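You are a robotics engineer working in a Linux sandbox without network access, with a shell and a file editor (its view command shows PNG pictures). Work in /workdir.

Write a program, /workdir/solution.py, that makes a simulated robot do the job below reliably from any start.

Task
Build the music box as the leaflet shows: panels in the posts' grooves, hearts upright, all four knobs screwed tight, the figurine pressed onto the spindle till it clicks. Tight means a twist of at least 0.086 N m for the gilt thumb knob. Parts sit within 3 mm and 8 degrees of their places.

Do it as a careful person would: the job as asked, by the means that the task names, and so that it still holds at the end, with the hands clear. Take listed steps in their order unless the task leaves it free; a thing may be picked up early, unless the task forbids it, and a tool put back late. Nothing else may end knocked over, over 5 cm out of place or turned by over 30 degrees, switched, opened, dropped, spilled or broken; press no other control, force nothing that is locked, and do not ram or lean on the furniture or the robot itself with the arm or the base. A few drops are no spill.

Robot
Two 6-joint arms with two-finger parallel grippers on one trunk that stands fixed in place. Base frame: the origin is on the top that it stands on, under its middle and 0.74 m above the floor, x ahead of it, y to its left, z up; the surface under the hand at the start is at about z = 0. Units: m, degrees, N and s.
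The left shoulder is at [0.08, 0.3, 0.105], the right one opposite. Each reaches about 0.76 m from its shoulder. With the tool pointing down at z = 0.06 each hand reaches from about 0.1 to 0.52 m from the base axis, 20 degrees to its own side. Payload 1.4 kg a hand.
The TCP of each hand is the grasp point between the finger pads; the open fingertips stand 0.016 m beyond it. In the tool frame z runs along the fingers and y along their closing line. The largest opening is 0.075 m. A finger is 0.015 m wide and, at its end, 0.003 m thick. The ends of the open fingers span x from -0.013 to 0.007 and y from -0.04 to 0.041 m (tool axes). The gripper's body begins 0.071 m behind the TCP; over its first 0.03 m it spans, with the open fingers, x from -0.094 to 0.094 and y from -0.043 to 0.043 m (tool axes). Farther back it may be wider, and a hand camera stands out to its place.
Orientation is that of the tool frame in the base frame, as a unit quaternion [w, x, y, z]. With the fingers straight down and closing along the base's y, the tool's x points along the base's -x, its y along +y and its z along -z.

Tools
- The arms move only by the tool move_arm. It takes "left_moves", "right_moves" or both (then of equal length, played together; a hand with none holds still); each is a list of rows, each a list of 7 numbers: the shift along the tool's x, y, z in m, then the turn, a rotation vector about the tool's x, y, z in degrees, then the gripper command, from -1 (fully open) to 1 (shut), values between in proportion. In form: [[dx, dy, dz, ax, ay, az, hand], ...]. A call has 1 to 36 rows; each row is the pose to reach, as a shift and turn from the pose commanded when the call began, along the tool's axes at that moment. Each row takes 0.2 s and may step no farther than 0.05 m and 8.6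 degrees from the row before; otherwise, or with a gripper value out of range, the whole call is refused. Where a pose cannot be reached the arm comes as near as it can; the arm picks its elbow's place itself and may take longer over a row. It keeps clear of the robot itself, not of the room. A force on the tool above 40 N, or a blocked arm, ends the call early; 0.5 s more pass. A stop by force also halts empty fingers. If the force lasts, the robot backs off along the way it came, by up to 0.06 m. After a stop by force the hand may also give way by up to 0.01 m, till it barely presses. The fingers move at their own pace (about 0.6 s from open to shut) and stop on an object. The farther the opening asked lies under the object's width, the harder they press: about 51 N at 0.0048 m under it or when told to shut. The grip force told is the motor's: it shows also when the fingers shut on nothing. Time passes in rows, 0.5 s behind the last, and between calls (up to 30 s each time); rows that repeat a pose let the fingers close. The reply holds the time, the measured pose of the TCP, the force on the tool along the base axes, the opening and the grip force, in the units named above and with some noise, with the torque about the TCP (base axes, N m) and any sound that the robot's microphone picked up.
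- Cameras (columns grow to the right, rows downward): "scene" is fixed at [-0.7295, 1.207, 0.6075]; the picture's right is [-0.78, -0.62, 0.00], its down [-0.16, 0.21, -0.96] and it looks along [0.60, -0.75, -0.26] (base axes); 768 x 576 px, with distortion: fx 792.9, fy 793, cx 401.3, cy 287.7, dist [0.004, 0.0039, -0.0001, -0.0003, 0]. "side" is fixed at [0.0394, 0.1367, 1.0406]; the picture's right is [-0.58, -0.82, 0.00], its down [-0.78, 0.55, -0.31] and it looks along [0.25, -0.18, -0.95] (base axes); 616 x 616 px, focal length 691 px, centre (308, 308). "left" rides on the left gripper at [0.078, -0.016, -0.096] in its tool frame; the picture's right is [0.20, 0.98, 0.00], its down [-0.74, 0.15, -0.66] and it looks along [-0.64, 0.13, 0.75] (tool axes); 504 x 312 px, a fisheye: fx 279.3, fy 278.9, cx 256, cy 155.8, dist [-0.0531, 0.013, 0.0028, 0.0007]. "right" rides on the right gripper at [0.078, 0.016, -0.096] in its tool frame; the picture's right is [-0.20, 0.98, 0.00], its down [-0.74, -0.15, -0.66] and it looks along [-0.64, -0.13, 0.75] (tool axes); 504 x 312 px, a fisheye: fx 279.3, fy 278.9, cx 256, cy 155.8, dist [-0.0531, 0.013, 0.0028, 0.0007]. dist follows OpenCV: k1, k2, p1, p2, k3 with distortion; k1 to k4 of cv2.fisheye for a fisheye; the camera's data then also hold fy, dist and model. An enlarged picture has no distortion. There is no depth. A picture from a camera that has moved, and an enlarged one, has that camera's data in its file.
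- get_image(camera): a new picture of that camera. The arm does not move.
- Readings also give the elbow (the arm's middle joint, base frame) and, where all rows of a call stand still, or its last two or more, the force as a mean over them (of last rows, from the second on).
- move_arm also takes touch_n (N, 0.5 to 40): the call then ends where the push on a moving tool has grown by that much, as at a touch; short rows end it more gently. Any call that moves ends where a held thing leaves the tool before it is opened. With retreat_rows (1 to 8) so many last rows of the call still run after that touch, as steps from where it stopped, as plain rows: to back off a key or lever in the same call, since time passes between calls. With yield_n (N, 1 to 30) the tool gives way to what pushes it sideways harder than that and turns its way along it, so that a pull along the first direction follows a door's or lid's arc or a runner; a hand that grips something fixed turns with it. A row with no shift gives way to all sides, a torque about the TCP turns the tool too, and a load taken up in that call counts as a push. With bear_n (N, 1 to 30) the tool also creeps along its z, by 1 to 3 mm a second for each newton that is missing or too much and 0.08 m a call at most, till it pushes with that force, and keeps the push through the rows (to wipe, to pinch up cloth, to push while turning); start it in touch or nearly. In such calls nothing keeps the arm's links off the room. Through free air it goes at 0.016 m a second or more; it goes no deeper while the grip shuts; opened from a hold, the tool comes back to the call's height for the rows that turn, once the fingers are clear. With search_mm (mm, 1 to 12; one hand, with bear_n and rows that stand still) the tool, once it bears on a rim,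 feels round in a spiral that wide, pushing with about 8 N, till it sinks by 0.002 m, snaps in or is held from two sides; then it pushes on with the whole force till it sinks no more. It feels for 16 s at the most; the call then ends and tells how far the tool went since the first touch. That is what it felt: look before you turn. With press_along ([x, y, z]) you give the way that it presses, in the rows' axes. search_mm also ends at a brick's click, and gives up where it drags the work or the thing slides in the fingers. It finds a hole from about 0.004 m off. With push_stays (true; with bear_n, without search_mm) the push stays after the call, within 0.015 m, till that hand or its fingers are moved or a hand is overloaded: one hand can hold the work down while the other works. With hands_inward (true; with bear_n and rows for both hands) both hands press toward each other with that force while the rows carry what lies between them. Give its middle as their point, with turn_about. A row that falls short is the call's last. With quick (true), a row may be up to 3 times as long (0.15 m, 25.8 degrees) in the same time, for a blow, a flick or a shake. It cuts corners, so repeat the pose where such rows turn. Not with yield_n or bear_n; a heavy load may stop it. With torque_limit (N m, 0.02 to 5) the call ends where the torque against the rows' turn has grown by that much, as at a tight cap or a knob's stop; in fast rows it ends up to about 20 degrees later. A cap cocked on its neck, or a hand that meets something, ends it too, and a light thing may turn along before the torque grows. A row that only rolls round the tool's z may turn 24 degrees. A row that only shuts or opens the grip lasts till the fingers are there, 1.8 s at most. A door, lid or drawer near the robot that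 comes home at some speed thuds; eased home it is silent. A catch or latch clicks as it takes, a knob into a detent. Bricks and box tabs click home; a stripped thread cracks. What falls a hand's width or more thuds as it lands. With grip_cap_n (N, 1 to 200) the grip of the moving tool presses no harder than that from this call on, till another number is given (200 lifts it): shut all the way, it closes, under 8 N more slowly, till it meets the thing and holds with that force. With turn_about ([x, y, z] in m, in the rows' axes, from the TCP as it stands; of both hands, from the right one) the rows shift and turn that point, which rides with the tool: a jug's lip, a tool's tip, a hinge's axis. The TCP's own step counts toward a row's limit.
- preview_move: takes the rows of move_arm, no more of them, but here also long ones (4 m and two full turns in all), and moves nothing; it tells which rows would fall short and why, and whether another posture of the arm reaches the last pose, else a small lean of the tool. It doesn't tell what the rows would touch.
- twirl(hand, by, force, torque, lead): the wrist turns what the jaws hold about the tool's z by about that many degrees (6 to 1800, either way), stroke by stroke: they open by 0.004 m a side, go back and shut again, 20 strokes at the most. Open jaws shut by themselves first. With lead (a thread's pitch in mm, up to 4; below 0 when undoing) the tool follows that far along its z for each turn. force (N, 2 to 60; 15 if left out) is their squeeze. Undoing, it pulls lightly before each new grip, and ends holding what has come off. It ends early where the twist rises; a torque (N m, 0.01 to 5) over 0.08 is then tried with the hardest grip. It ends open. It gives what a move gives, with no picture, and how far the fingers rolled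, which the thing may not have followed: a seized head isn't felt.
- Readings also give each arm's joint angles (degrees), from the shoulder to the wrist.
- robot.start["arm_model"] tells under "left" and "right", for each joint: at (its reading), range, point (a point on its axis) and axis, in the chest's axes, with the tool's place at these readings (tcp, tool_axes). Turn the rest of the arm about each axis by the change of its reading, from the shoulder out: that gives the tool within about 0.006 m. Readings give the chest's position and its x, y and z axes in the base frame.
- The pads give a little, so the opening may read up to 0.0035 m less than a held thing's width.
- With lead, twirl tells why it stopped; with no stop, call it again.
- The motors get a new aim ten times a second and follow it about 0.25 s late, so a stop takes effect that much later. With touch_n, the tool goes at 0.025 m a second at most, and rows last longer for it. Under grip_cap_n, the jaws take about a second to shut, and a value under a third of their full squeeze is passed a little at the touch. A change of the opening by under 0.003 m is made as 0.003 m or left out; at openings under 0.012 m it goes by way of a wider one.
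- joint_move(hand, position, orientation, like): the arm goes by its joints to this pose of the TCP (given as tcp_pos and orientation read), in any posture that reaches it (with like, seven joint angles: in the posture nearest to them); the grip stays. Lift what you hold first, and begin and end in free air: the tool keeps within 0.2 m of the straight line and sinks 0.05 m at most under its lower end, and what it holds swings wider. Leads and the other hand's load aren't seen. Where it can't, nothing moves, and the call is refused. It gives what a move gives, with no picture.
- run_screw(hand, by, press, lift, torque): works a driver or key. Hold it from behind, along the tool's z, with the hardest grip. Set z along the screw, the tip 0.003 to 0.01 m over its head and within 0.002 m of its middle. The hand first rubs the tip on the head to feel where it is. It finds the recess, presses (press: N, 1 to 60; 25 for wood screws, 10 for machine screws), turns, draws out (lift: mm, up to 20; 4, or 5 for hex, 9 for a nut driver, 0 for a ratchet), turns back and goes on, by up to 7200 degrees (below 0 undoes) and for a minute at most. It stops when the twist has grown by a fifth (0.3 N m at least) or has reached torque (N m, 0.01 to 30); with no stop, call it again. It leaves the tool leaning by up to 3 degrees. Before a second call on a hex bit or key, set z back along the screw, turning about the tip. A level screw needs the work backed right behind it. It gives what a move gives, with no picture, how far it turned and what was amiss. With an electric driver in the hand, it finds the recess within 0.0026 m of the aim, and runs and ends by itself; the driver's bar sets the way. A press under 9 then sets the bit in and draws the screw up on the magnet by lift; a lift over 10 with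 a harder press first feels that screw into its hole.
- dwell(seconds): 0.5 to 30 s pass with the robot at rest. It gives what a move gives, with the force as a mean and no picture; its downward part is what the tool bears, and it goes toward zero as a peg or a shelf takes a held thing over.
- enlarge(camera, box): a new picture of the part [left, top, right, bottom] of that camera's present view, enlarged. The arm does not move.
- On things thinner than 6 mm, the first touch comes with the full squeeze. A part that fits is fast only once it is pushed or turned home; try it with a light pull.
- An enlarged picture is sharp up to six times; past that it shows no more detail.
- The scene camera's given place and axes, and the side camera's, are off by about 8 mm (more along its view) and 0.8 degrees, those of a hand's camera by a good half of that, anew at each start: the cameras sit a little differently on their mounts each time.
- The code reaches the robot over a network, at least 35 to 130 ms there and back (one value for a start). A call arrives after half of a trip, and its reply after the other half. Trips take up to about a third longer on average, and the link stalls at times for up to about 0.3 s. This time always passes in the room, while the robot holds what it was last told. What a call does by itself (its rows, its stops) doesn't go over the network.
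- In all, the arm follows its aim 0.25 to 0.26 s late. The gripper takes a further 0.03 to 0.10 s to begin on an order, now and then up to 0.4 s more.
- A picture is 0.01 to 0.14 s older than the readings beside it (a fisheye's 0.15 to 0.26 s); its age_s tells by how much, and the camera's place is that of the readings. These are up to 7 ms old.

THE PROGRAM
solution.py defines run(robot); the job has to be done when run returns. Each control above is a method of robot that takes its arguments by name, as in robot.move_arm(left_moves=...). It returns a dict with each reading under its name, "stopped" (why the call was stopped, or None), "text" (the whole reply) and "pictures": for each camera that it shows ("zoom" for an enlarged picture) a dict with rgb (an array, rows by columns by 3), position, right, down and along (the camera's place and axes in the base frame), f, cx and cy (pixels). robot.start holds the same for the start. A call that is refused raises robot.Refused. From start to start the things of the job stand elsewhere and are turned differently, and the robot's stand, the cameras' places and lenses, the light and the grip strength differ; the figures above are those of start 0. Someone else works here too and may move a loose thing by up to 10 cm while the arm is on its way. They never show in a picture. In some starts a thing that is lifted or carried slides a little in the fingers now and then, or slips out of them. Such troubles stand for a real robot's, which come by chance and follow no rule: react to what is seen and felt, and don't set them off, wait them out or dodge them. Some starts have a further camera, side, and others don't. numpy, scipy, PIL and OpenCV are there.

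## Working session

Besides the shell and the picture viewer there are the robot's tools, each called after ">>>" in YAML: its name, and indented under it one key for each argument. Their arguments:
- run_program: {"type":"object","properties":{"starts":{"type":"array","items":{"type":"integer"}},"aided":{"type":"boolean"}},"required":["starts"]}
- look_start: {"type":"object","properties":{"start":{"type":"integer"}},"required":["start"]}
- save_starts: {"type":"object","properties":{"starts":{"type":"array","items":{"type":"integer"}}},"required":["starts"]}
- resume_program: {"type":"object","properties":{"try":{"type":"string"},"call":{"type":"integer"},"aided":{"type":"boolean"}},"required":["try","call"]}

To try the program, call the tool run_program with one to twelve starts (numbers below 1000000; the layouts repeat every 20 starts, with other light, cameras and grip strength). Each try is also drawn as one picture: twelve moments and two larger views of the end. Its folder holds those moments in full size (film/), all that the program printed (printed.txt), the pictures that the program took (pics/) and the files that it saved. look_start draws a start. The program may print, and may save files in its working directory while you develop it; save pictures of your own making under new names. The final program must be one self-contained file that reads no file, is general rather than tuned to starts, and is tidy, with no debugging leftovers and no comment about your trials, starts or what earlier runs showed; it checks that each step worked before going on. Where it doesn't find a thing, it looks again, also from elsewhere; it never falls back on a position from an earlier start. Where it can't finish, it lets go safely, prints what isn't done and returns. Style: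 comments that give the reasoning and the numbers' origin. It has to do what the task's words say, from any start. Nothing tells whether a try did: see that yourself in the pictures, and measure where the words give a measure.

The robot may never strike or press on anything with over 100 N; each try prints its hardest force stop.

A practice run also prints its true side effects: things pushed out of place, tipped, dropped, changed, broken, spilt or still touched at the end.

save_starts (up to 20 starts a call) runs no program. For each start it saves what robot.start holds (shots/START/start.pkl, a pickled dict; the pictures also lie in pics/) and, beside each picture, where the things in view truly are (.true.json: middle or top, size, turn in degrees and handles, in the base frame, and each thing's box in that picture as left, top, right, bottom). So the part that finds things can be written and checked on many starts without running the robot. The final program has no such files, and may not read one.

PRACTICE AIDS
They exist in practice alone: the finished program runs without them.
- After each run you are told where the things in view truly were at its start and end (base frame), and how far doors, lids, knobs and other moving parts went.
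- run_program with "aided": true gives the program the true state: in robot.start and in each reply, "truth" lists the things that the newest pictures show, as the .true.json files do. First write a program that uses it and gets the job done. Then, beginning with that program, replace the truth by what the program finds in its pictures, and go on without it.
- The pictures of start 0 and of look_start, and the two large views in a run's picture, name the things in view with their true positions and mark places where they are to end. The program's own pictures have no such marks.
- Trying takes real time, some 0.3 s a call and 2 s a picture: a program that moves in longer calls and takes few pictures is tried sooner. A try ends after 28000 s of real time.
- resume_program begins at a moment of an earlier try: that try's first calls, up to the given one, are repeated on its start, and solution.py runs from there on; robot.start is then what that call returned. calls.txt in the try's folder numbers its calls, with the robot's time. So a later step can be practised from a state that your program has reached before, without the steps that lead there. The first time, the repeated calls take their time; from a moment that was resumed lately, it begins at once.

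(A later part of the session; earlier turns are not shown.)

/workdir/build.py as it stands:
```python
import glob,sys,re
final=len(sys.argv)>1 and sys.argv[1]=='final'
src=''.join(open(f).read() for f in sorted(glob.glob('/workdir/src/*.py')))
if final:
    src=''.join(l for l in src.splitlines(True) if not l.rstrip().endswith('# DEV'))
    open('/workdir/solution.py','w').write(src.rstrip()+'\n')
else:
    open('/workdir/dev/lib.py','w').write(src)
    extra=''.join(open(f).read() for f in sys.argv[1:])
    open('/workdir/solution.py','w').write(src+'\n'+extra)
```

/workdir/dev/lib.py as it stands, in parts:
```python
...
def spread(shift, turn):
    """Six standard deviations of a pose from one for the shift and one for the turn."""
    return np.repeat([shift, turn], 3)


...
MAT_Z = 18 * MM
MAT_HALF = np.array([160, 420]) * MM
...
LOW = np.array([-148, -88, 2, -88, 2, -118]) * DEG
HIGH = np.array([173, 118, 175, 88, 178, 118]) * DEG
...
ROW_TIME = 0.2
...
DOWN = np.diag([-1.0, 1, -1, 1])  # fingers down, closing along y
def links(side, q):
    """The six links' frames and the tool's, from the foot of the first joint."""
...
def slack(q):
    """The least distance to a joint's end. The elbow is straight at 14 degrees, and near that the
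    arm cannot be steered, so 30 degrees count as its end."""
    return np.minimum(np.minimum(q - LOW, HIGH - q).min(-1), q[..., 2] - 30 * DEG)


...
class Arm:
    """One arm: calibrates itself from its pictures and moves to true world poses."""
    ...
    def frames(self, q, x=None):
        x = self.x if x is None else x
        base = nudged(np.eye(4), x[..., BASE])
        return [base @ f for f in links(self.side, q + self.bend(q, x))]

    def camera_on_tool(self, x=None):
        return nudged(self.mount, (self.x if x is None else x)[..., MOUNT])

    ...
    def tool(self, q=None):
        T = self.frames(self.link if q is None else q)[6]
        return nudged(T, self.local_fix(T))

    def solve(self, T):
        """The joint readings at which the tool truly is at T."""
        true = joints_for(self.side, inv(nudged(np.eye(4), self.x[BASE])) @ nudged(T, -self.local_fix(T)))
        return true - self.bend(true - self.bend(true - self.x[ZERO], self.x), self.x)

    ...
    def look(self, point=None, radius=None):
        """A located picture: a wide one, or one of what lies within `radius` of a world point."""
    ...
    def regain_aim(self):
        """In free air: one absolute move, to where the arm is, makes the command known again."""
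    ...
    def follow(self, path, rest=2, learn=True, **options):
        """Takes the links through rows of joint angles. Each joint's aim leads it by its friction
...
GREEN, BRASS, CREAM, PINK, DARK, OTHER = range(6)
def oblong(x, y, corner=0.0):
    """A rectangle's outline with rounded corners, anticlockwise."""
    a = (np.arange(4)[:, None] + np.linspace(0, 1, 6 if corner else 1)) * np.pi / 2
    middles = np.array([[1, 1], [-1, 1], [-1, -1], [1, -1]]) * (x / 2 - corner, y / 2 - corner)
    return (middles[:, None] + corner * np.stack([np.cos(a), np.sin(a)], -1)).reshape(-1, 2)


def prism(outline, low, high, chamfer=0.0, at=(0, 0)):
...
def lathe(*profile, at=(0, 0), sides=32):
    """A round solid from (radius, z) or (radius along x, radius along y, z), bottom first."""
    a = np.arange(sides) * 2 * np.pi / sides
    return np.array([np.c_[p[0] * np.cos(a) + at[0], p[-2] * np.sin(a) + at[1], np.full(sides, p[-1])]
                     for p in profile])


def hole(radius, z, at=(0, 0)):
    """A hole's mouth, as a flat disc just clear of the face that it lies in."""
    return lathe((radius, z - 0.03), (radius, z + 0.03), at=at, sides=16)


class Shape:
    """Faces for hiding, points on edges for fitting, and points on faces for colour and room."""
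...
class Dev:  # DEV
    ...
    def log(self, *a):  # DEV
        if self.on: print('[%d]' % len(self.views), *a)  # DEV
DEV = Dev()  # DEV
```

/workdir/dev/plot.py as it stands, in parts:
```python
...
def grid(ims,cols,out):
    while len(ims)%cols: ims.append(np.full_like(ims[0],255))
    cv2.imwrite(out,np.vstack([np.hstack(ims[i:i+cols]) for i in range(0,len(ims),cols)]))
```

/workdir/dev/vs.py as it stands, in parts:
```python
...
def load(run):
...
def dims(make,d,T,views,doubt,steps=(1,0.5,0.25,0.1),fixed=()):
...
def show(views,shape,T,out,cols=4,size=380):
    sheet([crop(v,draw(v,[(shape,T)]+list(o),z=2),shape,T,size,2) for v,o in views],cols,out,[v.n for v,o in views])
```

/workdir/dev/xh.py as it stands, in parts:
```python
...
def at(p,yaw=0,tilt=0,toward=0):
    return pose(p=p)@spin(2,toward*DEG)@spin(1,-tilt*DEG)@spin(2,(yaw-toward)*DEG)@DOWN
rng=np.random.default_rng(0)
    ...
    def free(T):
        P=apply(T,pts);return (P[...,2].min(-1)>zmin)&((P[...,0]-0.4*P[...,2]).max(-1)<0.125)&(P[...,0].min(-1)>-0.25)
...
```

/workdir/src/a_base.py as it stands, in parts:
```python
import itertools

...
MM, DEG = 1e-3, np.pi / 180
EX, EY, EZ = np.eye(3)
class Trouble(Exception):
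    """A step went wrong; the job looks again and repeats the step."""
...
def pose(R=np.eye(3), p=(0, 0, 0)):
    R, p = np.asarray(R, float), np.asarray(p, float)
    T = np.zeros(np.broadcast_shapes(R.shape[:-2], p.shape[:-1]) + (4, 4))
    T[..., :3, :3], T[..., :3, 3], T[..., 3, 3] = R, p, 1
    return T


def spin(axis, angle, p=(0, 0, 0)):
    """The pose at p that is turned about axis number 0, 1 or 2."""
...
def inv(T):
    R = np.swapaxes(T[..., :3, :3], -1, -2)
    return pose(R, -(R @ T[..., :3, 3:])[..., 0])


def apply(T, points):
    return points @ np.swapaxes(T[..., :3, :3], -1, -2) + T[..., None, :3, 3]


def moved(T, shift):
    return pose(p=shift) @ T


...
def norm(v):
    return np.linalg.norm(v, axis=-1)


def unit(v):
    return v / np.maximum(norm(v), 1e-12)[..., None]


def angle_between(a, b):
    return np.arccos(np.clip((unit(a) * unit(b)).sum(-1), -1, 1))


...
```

View /workdir/v/a.png

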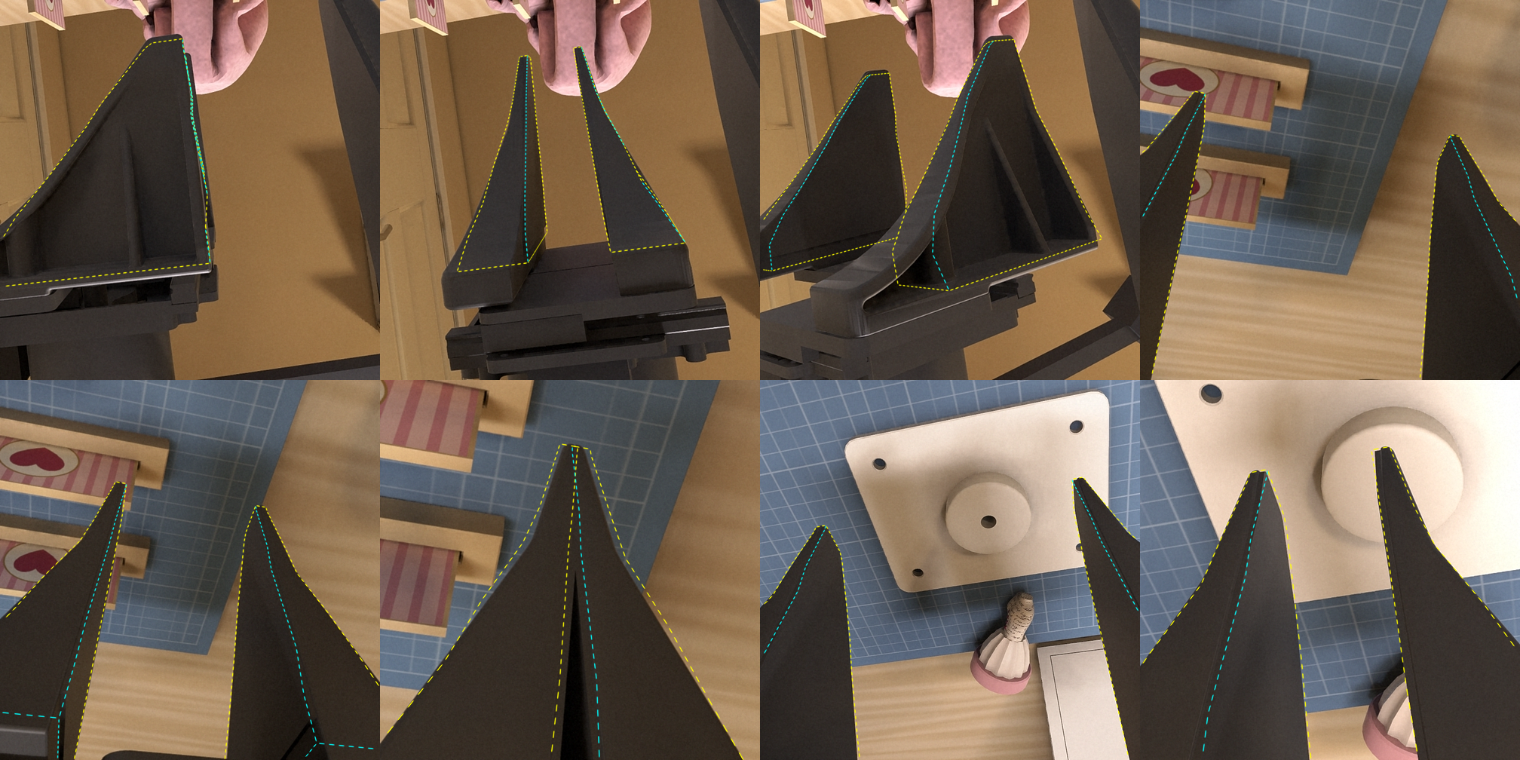

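```bash
cd /workdir
cat > src/e_parts.py <<'E'

# ---------------------------------------------------------------------------------------------
# The kit. All sizes are in mm and were measured in close pictures against the board's grid.
# A part's frame lies in the middle of its underside, with z up as it is built in.

CORNERS = np.array([[1, 1], [1, -1], [-1, -1], [-1, 1]])
RODS = CORNERS * (36, 48)
FLOOR, ROD_TOP, PIN_TOP = 30.4, 91.2, 40.2
POST_FOOT = FLOOR - 2  # the posts stand in shallow pockets
DECK_FOOT = POST_FOOT + 50
SPINDLE_TOP = FLOOR + 71


def grips(width, centre, beyond, leans, headings=(0, 180), cost=0.0):
    """Tool poses on a part. The jaws close across `centre`, and the fingertips reach `beyond` it.
    The tool leans about the closing line; at lean 0 it comes down the part's axis."""
    heading, lean = np.array(list(itertools.product(headings, leans))).T * DEG
    T = spin(2, heading, np.array(centre) * MM) @ spin(1, lean) @ DOWN @ pose(p=(0, 0, (beyond - 16) * MM))
    return T, np.full(len(T), width * MM), np.full(len(T), cost)


def every(step, end=180):
    return np.arange(-end, min(end + 1, 180), step)


class Kind:
    """A kind of part: its shape, its telling colour, the orientations in which it rests, and the
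    ways to hold it."""

    def __init__(self, name, shape, colour, rests, holds, round_part=False):
        self.name, self.shape, self.colour, self.round = name, shape, colour, round_part
        self.rests = [pose(p=-apply(R, shape.middle[None])[0] * (1, 1, 0)
                           - apply(R, shape.corners)[:, 2].min() * EZ) @ R for R in rests]
        self.grips, self.widths, self.costs = (np.concatenate(part) for part in zip(*holds))


def lying(tilt, rolls):
    return list(spin(1, tilt * DEG) @ spin(2, np.array(rolls) * DEG))


def panel(name, length):
    # The heart is drawn on both faces, point down, on a cream disc 36 mm across.
    a = np.arange(24) * np.pi / 12
    heart = np.c_[12 * np.sin(-a) ** 3, 24 + 9.6 * np.cos(a) - 3.7 * np.cos(2 * a) - 1.5 * np.cos(3 * a)]
    marks = [(colour, rings[..., [0, 2, 1]] * (1, -1, 1)) for y in (-1, 1) for colour, rings in
             ((OTHER, lathe((18, y * 2.03 - 0.02), (18, y * 2.03 + 0.02), at=(0, 23), sides=20)),
              (PINK, prism(heart, y * 2.08 - 0.02, y * 2.08 + 0.02)))]
    return Kind(name, Shape((PINK, prism(oblong(length, 4), 0, 46)), *marks), PINK,
                [pose(), spin(0, 90 * DEG)], [grips(4, (0, 0, 36), 8, every(7.5, 45))])


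QUARTERS = (0, 90, 180, 270)
MOVEMENT = Kind('movement', Shape(
    (BRASS, prism(oblong(60, 38, 3.6), 0, 3.9, 0.4)), *[(OTHER, hole(2.6, 3.9, (x, 0))) for x in (-25.2, 25.2)],
    (BRASS, lathe((13, 3.9), (13, 22.1), (12.1, 23))), (OTHER, lathe((2.5, 23), (2.5, 70), (1.5, 71), sides=16)),
    (DARK, prism(oblong(6.2, 29.6), 3.9, 15.9, at=(16.6, 0))), (OTHER, prism(oblong(6.2, 29.6), 3.9, 15.9, at=(-16.6, 0)))),
    BRASS, [pose()], [grips(26, (0, 0, 16), 6, every(7.5, 30))])
POST = Kind('post', Shape(
    (GREEN, prism([(-10, -10), (10, -10), (10, -2.35), (5.5, -2.35), (5.5, 2.35), (10, 2.35), (10, 10), (2.35, 10),
                   (2.35, 5.5), (-2.35, 5.5), (-2.35, 10), (-10, 10)], 0, 50, 0.7)),
    (OTHER, hole(3, 50)), (OTHER, hole(3, 0))),
    GREEN, [pose(), *lying(90, QUARTERS)],
    [grips(20, (0, 0, z), 7, np.array(leans), QUARTERS) for z, leans in
     ((34, every(10, 80)), (25, (-90, 90)), (16, 180 + every(10, 80)))])
LONG_PANEL, SHORT_PANEL = panel('long panel', 84), panel('short panel', 60)
DECK = Kind('deck', Shape(
    (CREAM, prism(oblong(126, 102, 8), 0, 5, 0.6)), *[(OTHER, hole(3.1, 5, at[::-1])) for at in RODS],
    (CREAM, lathe((21.9, 5), (21.9, 15.7), (21.1, 16.5))), (OTHER, hole(3.9, 16.5)), spacing=3),
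    CREAM, [pose()], [grips(43.8, (0, 0, 11), 3, every(7.5, 30), every(15))])
KNOB = Kind('knob', Shape((BRASS, lathe((7, 0), (7, 7), (9.5, 7.05), (9.9, 7.5), (9.9, 16), (8.3, 18), (5.4, 19.3), (2, 20)))),
            BRASS, [pose()], [grips(19.8, (0, 0, 11.5), 5, every(7.5, 45), every(15))], True)
FIGURINE = Kind('figurine', Shape(
    (PINK, lathe((19.2, 0), (20, 0.8), (20, 10.2), (19.2, 11))), (OTHER, hole(2.8, 0)),
    (CREAM, lathe((16.4, 11), (16.6, 15), (15.2, 21), (13, 27), (9.7, 32), (8.2, 6.2, 34), (7.9, 6.2, 39), (9.4, 6.9, 45),
                  (11.8, 7.5, 51), (12.8, 6.4, 56), (10.7, 5, 59.5), (5.6, 4, 61), (4, 3.5, 63), sides=24))),
    PINK, [pose(), *lying(101, (0, 45, 90, 135))],
    [grips(40, (0, 0, 6), 3.5, every(7.5, 15), every(15)), grips(40, (0, 0, 9), 2, every(10, 80), every(15), 0.5)])

PLINTH = Shape(
    (CREAM, prism(oblong(108.8, 132.8, 7.2), 18, 25.4)), (CREAM, prism(oblong(105.6, 129.6, 6.2), 25.4, FLOOR)),
    *[(BRASS, lathe((2.4, FLOOR), (2.4, ROD_TOP - 1.3), (1.5, ROD_TOP), at=at, sides=12)) for at in RODS],
    *[(BRASS, lathe((1.9, FLOOR), (1.9, PIN_TOP - 1.4), (0.8, PIN_TOP), at=(0, y), sides=12)) for y in (-25, 25)],
    *[(CREAM, prism(oblong(21.2, 21.2), FLOOR, FLOOR + 0.03, at=at)) for at in RODS],
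    *[(OTHER, prism(oblong(9, 111.3), 18, 26, at=(x, 0))) for x in (-59.2, 59.2)],
    *[(OTHER, prism(oblong(87.7, 9), 18, 26, at=(0, y))) for y in (-71.2, 71.2)], spacing=3)
STAND = Shape((OTHER, prism(oblong(110, 22), 0, 11)), spacing=4)

# A finger's sections: z, x from and to, and its inner and outer face from the jaw's opening.
FINGER = np.array([(-66, -88, 7, 3.4, 27), (-56, -84, 7, 3.4, 26), (-48, -66, 7, 2.9, 22), (-38, -55, 7, 2.4, 17),
                   (-26, -43.7, 7, 1.7, 13), (-12, -30.6, 6.6, 1, 8), (-4, -24, 6.6, 0.5, 5.8), (15.5, -5.5, 6.3, -0.5, 2.9)])


@functools.lru_cache(None)
def finger_shape(opening_mm):
    """Both fingers, 0.7 mm stouter than they are: what lies next to their outline is not used."""
    half = opening_mm / 2
    return Shape(*[(DARK, np.array([[(x, y, z + 0.7) for x, y in ((x1 + 0.7, y1), (x0 - 0.7, y1), (x0 - 0.7, y0), (x1 + 0.7, y0))]
                                    for z, x0, x1, inner, outer in FINGER
                                    for y0, y1 in [sorted((side * (half + inner - 0.7), side * (half + outer + 0.7)))]]))
                   for side in (1, -1)], spacing=50)


@functools.lru_cache(None)
def hand_points(opening_mm):
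    """Points on the fingers, on the body with the camera (the data sheet's box), and on the wrist."""
    points = []
    for z in (16, 12, 7, 1, -6, -14, -23, -33, -44, -56):
        x0, x1, inner, outer = (np.interp(z, FINGER[:, 0], FINGER[:, k]) for k in range(1, 5))
        points += itertools.product(np.linspace(x0, x1, int((x1 - x0) / (6 if z > -20 else 12)) + 2),
                                    np.outer((1, -1), opening_mm / 2 + np.array([inner, outer])).ravel(), [z])
    points += itertools.product(np.linspace(-94, 94, 15), np.linspace(-43, 43, 7), [-68])
    points += itertools.product((-94, -44, 0, 50, 100), (-45, 0, 45), (-100, -125))
    points += [(-44 + 42 * np.cos(a), 42 * np.sin(a), z) for a in every(45) * DEG for z in (-160, -200, -250)]
    return np.array(points) * MM
E
cat > src/f_room.py <<'E'

# ---------------------------------------------------------------------------------------------
# Room to move. Everything is approached from above, so a map of heights is enough.

CELL = 2 * MM
MAP_ORIGIN, MAP_SIZE = np.array([-0.5, -0.9]), np.array([500, 900])
MAP_X, MAP_Y = (MAP_ORIGIN[k] + (np.arange(MAP_SIZE[k]) + 0.5) * CELL for k in (0, 1))
CLOSE, WIDE = 2 * MM, 14 * MM  # margins: where the fingers work, and on the way


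def ground(p):
    return np.where((abs(p[..., :2]) < MAT_HALF).all(-1), MAT_Z, 0.0)


class Room:
    def __init__(self, heights, things):
        self.heights = heights.copy()
        for shape, T in things:
            for rings in shape.solids:
                corners = apply(T, rings.reshape(-1, 3))
                cells = np.int32(((corners[:, :2] - MAP_ORIGIN) / CELL - 0.5)[:, ::-1] * 16)
                x, y, w, h = cv2.boundingRect(cells // 16)
                patch = self.heights[max(y, 0):y + h + 1, max(x, 0):x + w + 1]
                top = np.zeros_like(patch)
                if patch.size:
                    cv2.fillConvexPoly(top, cv2.convexHull(cells - np.int32([max(x, 0), max(y, 0)]) * 16),
                                       float(corners[:, 2].max()), cv2.LINE_8, 4)
                np.maximum(patch, top, out=patch)
        self.grown = {}

    def clearance(self, points, margin):
        """The points' heights above whatever lies within `margin` of them sideways."""
        if margin not in self.grown:
            size = 2 * int(round(margin / CELL)) + 1
            self.grown[margin] = cv2.dilate(self.heights, cv2.getStructuringElement(cv2.MORPH_ELLIPSE, (size, size)))
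        cell = np.clip(((points[..., :2] - MAP_ORIGIN) / CELL).astype(int), 0, MAP_SIZE - 1)
        return points[..., 2] - self.grown[margin][cell[..., 0], cell[..., 1]]

    def spare(self, T, points, margin):
        """Per tool pose: by how much all points clear the margin; below zero they do not."""
        return self.clearance(apply(T, points), margin).min(-1) - 0.6 * margin


def route(arm, goal, room, points, rng):
    """Joint angles to pass on the way to `goal`, or None: the straight way if it has room, else
    the best of some hundred ways over two raised or random postures."""
    start = arm.link
    ends = arm.frames(np.array([start, goal]))[6]
    floor = min(room.spare(ends, points, CLOSE).min(), 0) - 0.5 * MM
    travel = np.array([1, 1, 1, 0.7, 0.6, 0.4])

    def cost(way):
        way = np.array([start, *way])
        lengths = abs(np.diff(way, axis=0) * travel).max(1)
        q = np.vstack([np.linspace(a, b, int(n / (1.2 * DEG)) + 2) for a, b, n in zip(way, way[1:], lengths)])
        T = arm.frames(q)[6]
        if room.spare(T[::4], points, CLOSE).min() < floor or room.spare(T, points, CLOSE).min() < floor:
            return np.inf, np.inf
        cramped = np.clip(-room.spare(T, points, WIDE) / WIDE, 0, 1).sum()
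        return lengths.sum() + 0.25 * cramped, cramped

    best, (least, cramped) = [goal], cost([goal])
    for k in range(400):
        if cramped < 0.5 or (k > 60 and np.isfinite(least)):
            break
        raised = arm.solve(moved(ends, np.c_[rng.normal(0, k * 0.2 * MM, (2, 2)), rng.uniform(0, 0.09, 2)]))
        raised += rng.normal(0, min(k, 150) * 0.1 * DEG, (2, 6)) * (k % 2)
        way = [*np.clip(raised, LOW + 2 * DEG, HIGH - 2 * DEG), goal]
        if min(q[2] for q in way) > 24 * DEG and (trial := cost(way))[0] < least:
            best, (least, cramped) = way, trial
    return best if np.isfinite(least) else None


def viewpoints(arm, point, distance, room, points, rng, avoid=(), steep=55 * DEG):
    """Postures, the best first, in which the camera sees a point from about this distance and
    elevation, clear of the fingers and from another side than the eyes in `avoid`."""
    n = 6000
    outward = np.arctan2(*(point - arm.x[:3])[1::-1])
    R = (spin(2, outward + rng.normal(0, 0.3, n)) @ spin(1, -rng.uniform(-25, 55, n) * DEG)
         @ spin(0, rng.normal(0, 0.2, n)) @ spin(2, rng.uniform(-125, 125, n) * DEG) @ DOWN)
    # The fingertips show near the picture's middle; the part above them is free.
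    ray = unit(np.c_[rng.uniform(-0.25, 0.25, n), rng.uniform(-0.55, -0.25, n), np.ones(n)])
    reach = distance * rng.uniform(0.85, 1.6, n)
    camera = arm.camera_on_tool()
    T = pose(p=point - apply(R, apply(camera, ray * reach[:, None])[:, None])[:, 0]) @ R
    q = arm.solve(T)
    back = unit((T @ camera)[:, :3, 3] - point)
    cost = (2 * abs(np.log(reach / distance)) + abs(np.arcsin(back[:, 2]) - steep) * 1.5
            + 0.4 * abs(q - arm.link).max(1))
    for eye in avoid:
        cost += 3 * np.maximum(45 * DEG - angle_between(back, eye - point), 0)
    order = [k for k in np.argsort(cost) if slack(q[k]) > 4 * DEG][:1200]
    sight = point + back[order, None] * np.linspace(0.02, 0.8 * distance, 30)[:, None]
    cost = cost[order] + 1.5 * (room.clearance(sight, CLOSE).min(1) < 0)
    cost[room.spare(T[order], points, WIDE) < 0] = np.inf
    return [q[order[k]] for k in np.argsort(cost)[:8] if np.isfinite(cost[k])]
E
sed -i 's/^import itertools$/import functools\nimport itertools/' src/a_base.py
cat > src/h_cell.py <<'E'

# ---------------------------------------------------------------------------------------------
# The work cell: both arms, what is known to stand where, and moves that keep clear of it.

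PARKED = np.array([-35, -5, 75, 60, 90, 0]) * DEG  # drawn in and turned to its own side
JOINT_SPEED = np.array([30, 25, 30, 40, 40, 60]) * DEG


class Part:
    def __init__(self, kind, T):
        self.kind, self.T, self.seat = kind, T, None

    @property
    def middle(self):
        return apply(self.T, self.kind.shape.middle[None])[0]


class Cell:
    def __init__(self, robot):
        self.robot = robot
        self.rng = np.random.default_rng(0)
        self.arms = [Arm(robot, name) for name in ('right', 'left')]
        self.parts, self.fixtures = [], []
        self.leaflet_sides = (1, -1)
        self.surveyed = False

    def things(self, without=()):
        held = [arm.held[0] for arm in self.arms if arm.held]
        return self.fixtures + [(p.kind.shape, p.T) for p in self.parts
                                if p.T is not None and p not in held and p not in without]

    def room(self, arm, without=(), near=None):
        """The room for one arm. Cloths lie beyond the board's ends; they are disregarded right
        round a part that has to be fetched from there."""
        x, y = MAP_X[:, None], MAP_Y[None]
        heights = np.where((abs(x) < MAT_HALF[0]) & (abs(y) < MAT_HALF[1]), MAT_Z, 0)
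        if not self.surveyed:
            heights = np.maximum(heights, 0.095)
        cloth = 0.115 * (abs(y) > MAT_HALF[1] + 0.03) * (x < 1)
        if near is not None:
            cloth = cloth * (np.hypot(x - near[0], y - near[1]) > 0.2)
        heights = np.maximum(heights, cloth)
        for side in self.leaflet_sides:
            leaflet = np.clip((x - 0.16) * 2.5, 0, 0.25) * (abs(y - side * 0.21) < 0.17)
            heights = np.maximum(heights, leaflet)
        other = self.arms[arm is self.arms[0]]
        trunk = arm.x[:3] - arm.foot[:3, 3]
        joints = np.array([f[:3, 3] for f in other.frames(other.link)])
        for (cx, cy, _), radius in [(trunk, 0.065), (arm.x[:3], 0.055), *[(p, 0.06) for p in joints], (joints[6], 0.11)]:
            heights = np.where(np.hypot(x - cx, y - cy) < radius, 1, heights)
        return Room(heights.astype(np.float32), self.things(without))

    def outline(self, arm):
        """Points on the hand and on what it holds, in the tool's frame."""
        points = hand_points(round(max(arm.width, arm.opening) / MM))
        if arm.held:
            part, grip = arm.held
            shape = part.kind.shape
            points = np.vstack([points, apply(inv(grip), np.vstack([shape.corners[::3], shape.skin[:150]]))])
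        return points

    def travel(self, arm, goals, room):
        """Takes an arm to the first of these postures that it has a way to."""
        arm.regain_aim()
        for goal in goals:
            way = route(arm, goal, room, self.outline(arm), self.rng)
            if way:
                way = [arm.link, *way]
                rows = [np.linspace(a, b, int((abs(b - a) / JOINT_SPEED).max() / ROW_TIME) + 2)[1:]
                        for a, b in zip(way, way[1:])]
                stopped = arm.follow(np.vstack(rows), rest=3)
                if stopped:
                    raise Trouble(f'the {arm.name} arm stopped on its way: {stopped}')
                return
        raise Trouble(f'the {arm.name} arm finds no way')

    def use(self, arm):
        """Makes way for one arm by parking the other."""
        other = self.arms[arm is self.arms[0]]
        if abs(other.link - PARKED).max() > 8 * DEG:
            self.travel(other, [PARKED], self.room(other, near=other.tool()[:3, 3]))
        return arm

    def nearer_arm(self, point):
        return min(self.arms, key=lambda arm: norm(point[:2] - arm.x[:2]))

    def go_and_look(self, arm, point, distance, avoid=(), steep=55 * DEG, without=()):
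        """Takes a camera to where it sees a point well, and gives a wide picture."""
        self.use(arm)
        room = self.room(arm)
        sights = viewpoints(arm, point, distance, room, self.outline(arm), self.rng, avoid, steep)
        self.travel(arm, sights, room)
        return arm.look()

    def survey(self):
        """Wide pictures of the board and the table round it. They also calibrate the arms."""
        views = []
        for arm in self.arms:
            arm.regain_aim()
            views.append(arm.look())
        for arm in self.arms:
            for x, y in ((0, 0.3), (0.08, 0.42), (-0.1, 0.4), (-0.16, 0.2), (0.08, 0.22), (-0.17, 0.04), (0.05, 0.06)):
                point = np.array([x, -arm.side * y, MAT_Z])
                views.append(self.go_and_look(arm, point, 0.25, [v.eye for v in views], 62 * DEG))
        return views
E
cat > dev/x4.py <<'E'
def run(robot):
    DEV.on=True
    c=Cell(robot);c.survey()
    print([int(m['located']) for m in DEV.views],[round(norm(m['surprise'][:3])*1e3,1) for m in DEV.views],[a.x[:3]-a.foot[:3,3] for a in c.arms])
E
python3 build.py dev/x4.py && cd dev && python3 - <<'E'
from vs import *
import time
class R:
    start=pickle.load(open('../shots/0/start.pkl','rb'))
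c=Cell(R);a=c.arms[0]
print(a.frames(PARKED)[6][:3,3]-a.x[:3]+a.foot[:3,3],a.frames(PARKED)[6][:3,2],len(hand_points(75)))
t=time.time();room=c.room(a);print(time.time()-t)
for x, y in ((0, 0.3), (0.08, 0.42), (-0.1, 0.4), (-0.16, 0.2), (0.08, 0.22), (-0.17, 0.04), (0.05, 0.06)):
    t=time.time();s=viewpoints(a,np.array([x,-y,.018]),.25,room,c.outline(a),c.rng,[],62*DEG);t1=time.time()
    w=route(a,s[0],room,c.outline(a),c.rng);print(len(s),s[0]/DEG,a.frames(s[0])[6][:3,3],w and len(w),round(t1-t,2),round(time.time()-t1,2));a.link=s[0]
print([ (k.name,len(k.grips),len(k.shape.edge),len(k.shape.quads)) for k in (MOVEMENT,POST,LONG_PANEL,DECK,KNOB,FIGURINE)])
V=load('008_start0');show([(V[k],[]) for k in (49,51,53,57)],SHORT_PANEL.shape,spin(2,-90*DEG,(-.10476,.31027,.0184)),'a.png')
E
```

```text
[ 0.36 -0.51  0.32] [ 0.63 -0.44 -0.64] 399
0.033618927001953125
8 [  3.05   3.55  94.53  75.92 102.15  12.04] [ 0.01 -0.26  0.15] 1 0.08 0.0
8 [-26.54  27.88  64.06  83.63  87.26  41.33] [ 0.09 -0.38  0.15] 1 0.06 0.0
8 [-14.52   3.86  97.26  82.98 102.77   3.93] [-0.05 -0.34  0.15] 1 0.06 0.0
8 [ 20.   -19.81 120.46  83.11  85.47  43.84] [-0.15 -0.16  0.13] 3 0.04 0.02
8 [ -7.12  -6.06 107.94  56.26  78.7   55.68] [ 0.05 -0.22  0.15] 1 0.06 0.0
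8 [46.53  7.28 97.63 82.71 80.63 95.89] [-0.12  0.    0.13] 1 0.06 0.0
8 [ 32.53  13.92  84.4   75.87  97.33 102.58] [ 0.04 -0.03  0.14] 1 0.06 0.0
[('movement', 18, 1776, 432), ('post', 144, 608, 156), ('long panel', 26, 692, 276), ('deck', 216, 1216, 488), ('knob', 312, 832, 288), ('figurine', 528, 1960, 544)]
```

View /workdir/v/a.png

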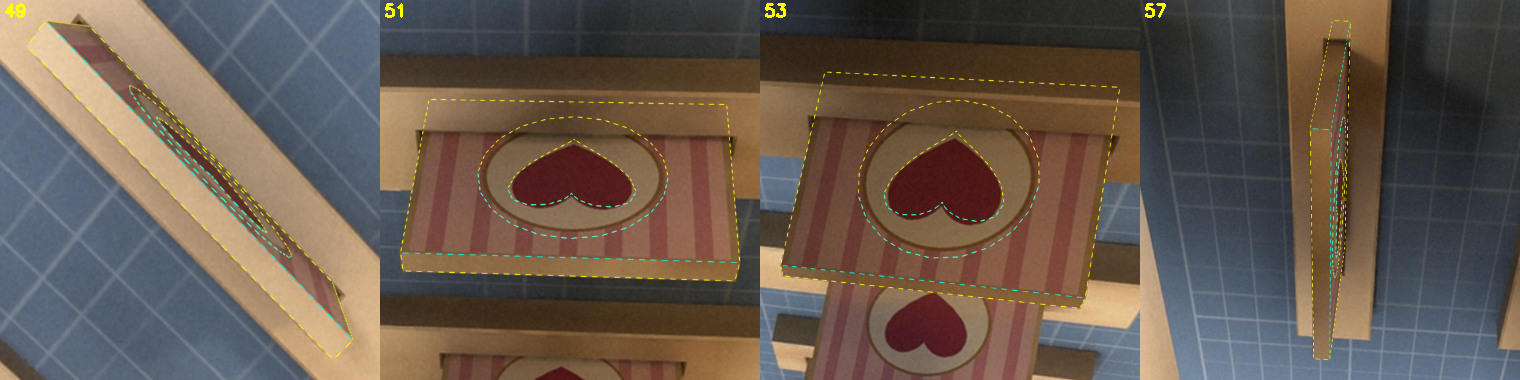

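```bash
cd /workdir/dev && python3 - <<'E'
from vs import *
V=load('008_start0')
def mk(R,cz,w,hz,k1,k2,k3,k4,L=60):
    a = np.arange(24) * np.pi / 12
    heart = np.c_[w * np.sin(-a) ** 3, hz + k1 * np.cos(a) - k2 * np.cos(2 * a) - k3 * np.cos(3 * a)-k4*np.cos(4*a)]
    marks = [(colour, rings[..., [0, 2, 1]] * (1, -1, 1)) for y in (-1, 1) for colour, rings in ((OTHER, lathe((R, y * 2.03 - 0.02), (R, y * 2.03 + 0.02), at=(0, cz), sides=24)),(PINK, prism(heart, y * 2.08 - 0.02, y * 2.08 + 0.02)))]
    return Shape((PINK, prism(oblong(L, 4), 0, 46)), *marks)
d0=dict(R=16,cz=23,w=12,hz=24,k1=9.6,k2=3.7,k3=1.5,k4=0.5)
T=spin(2,-90*DEG,(-.10476,.31027,.0184));dims(mk,d0,T,[(V[k],[(STAND,T)]) for k in (51,53,59,61,63)],spread(.3*MM,.3*DEG),(0.5,0.25,0.1))
T=spin(2,-90*DEG,(.0152,.31027,.0184));dims(lambda **k:mk(L=84,**k),d0,T,[(V[k],[(STAND,T)]) for k in (31,43,45,47)],spread(.3*MM,.3*DEG),(0.5,0.25,0.1))
for q in ((-30,-20,100,65,90,0),(-30,-15,90,75,90,0)):print(links(1,np.array(q)*DEG)[6][:3,2:].T)
E
cd .. && sed -i 's/PARKED = np.array(\[-35, -5, 75, 60, 90, 0\])/PARKED = np.array([-30, -15, 90, 75, 90, 0])/' src/h_cell.py && python3 build.py dev/x4.py
```

```text
T [-104.64  310.31   18.51] [  0.13  -0.13 -89.99] found 0.75
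{'R': 16.25, 'cz': 23.35, 'w': 11.4, 'hz': 24.35, 'k1': 9.5, 'k2': 3.0, 'k3': 2.0, 'k4': 0.25} -0.264
T [ 15.22 310.24  18.49] [  0.05   0.   -90.01] found 0.80
{'R': 16.15, 'cz': 23.6, 'w': 11.4, 'hz': 24.35, 'k1': 9.5, 'k2': 3.0, 'k3': 2.0, 'k4': 0.25} -0.150
[[ 0.5  -0.29 -0.82]
 [ 0.23 -0.13  0.23]]
[[ 0.43 -0.25 -0.87]
 [ 0.22 -0.13  0.25]]
```

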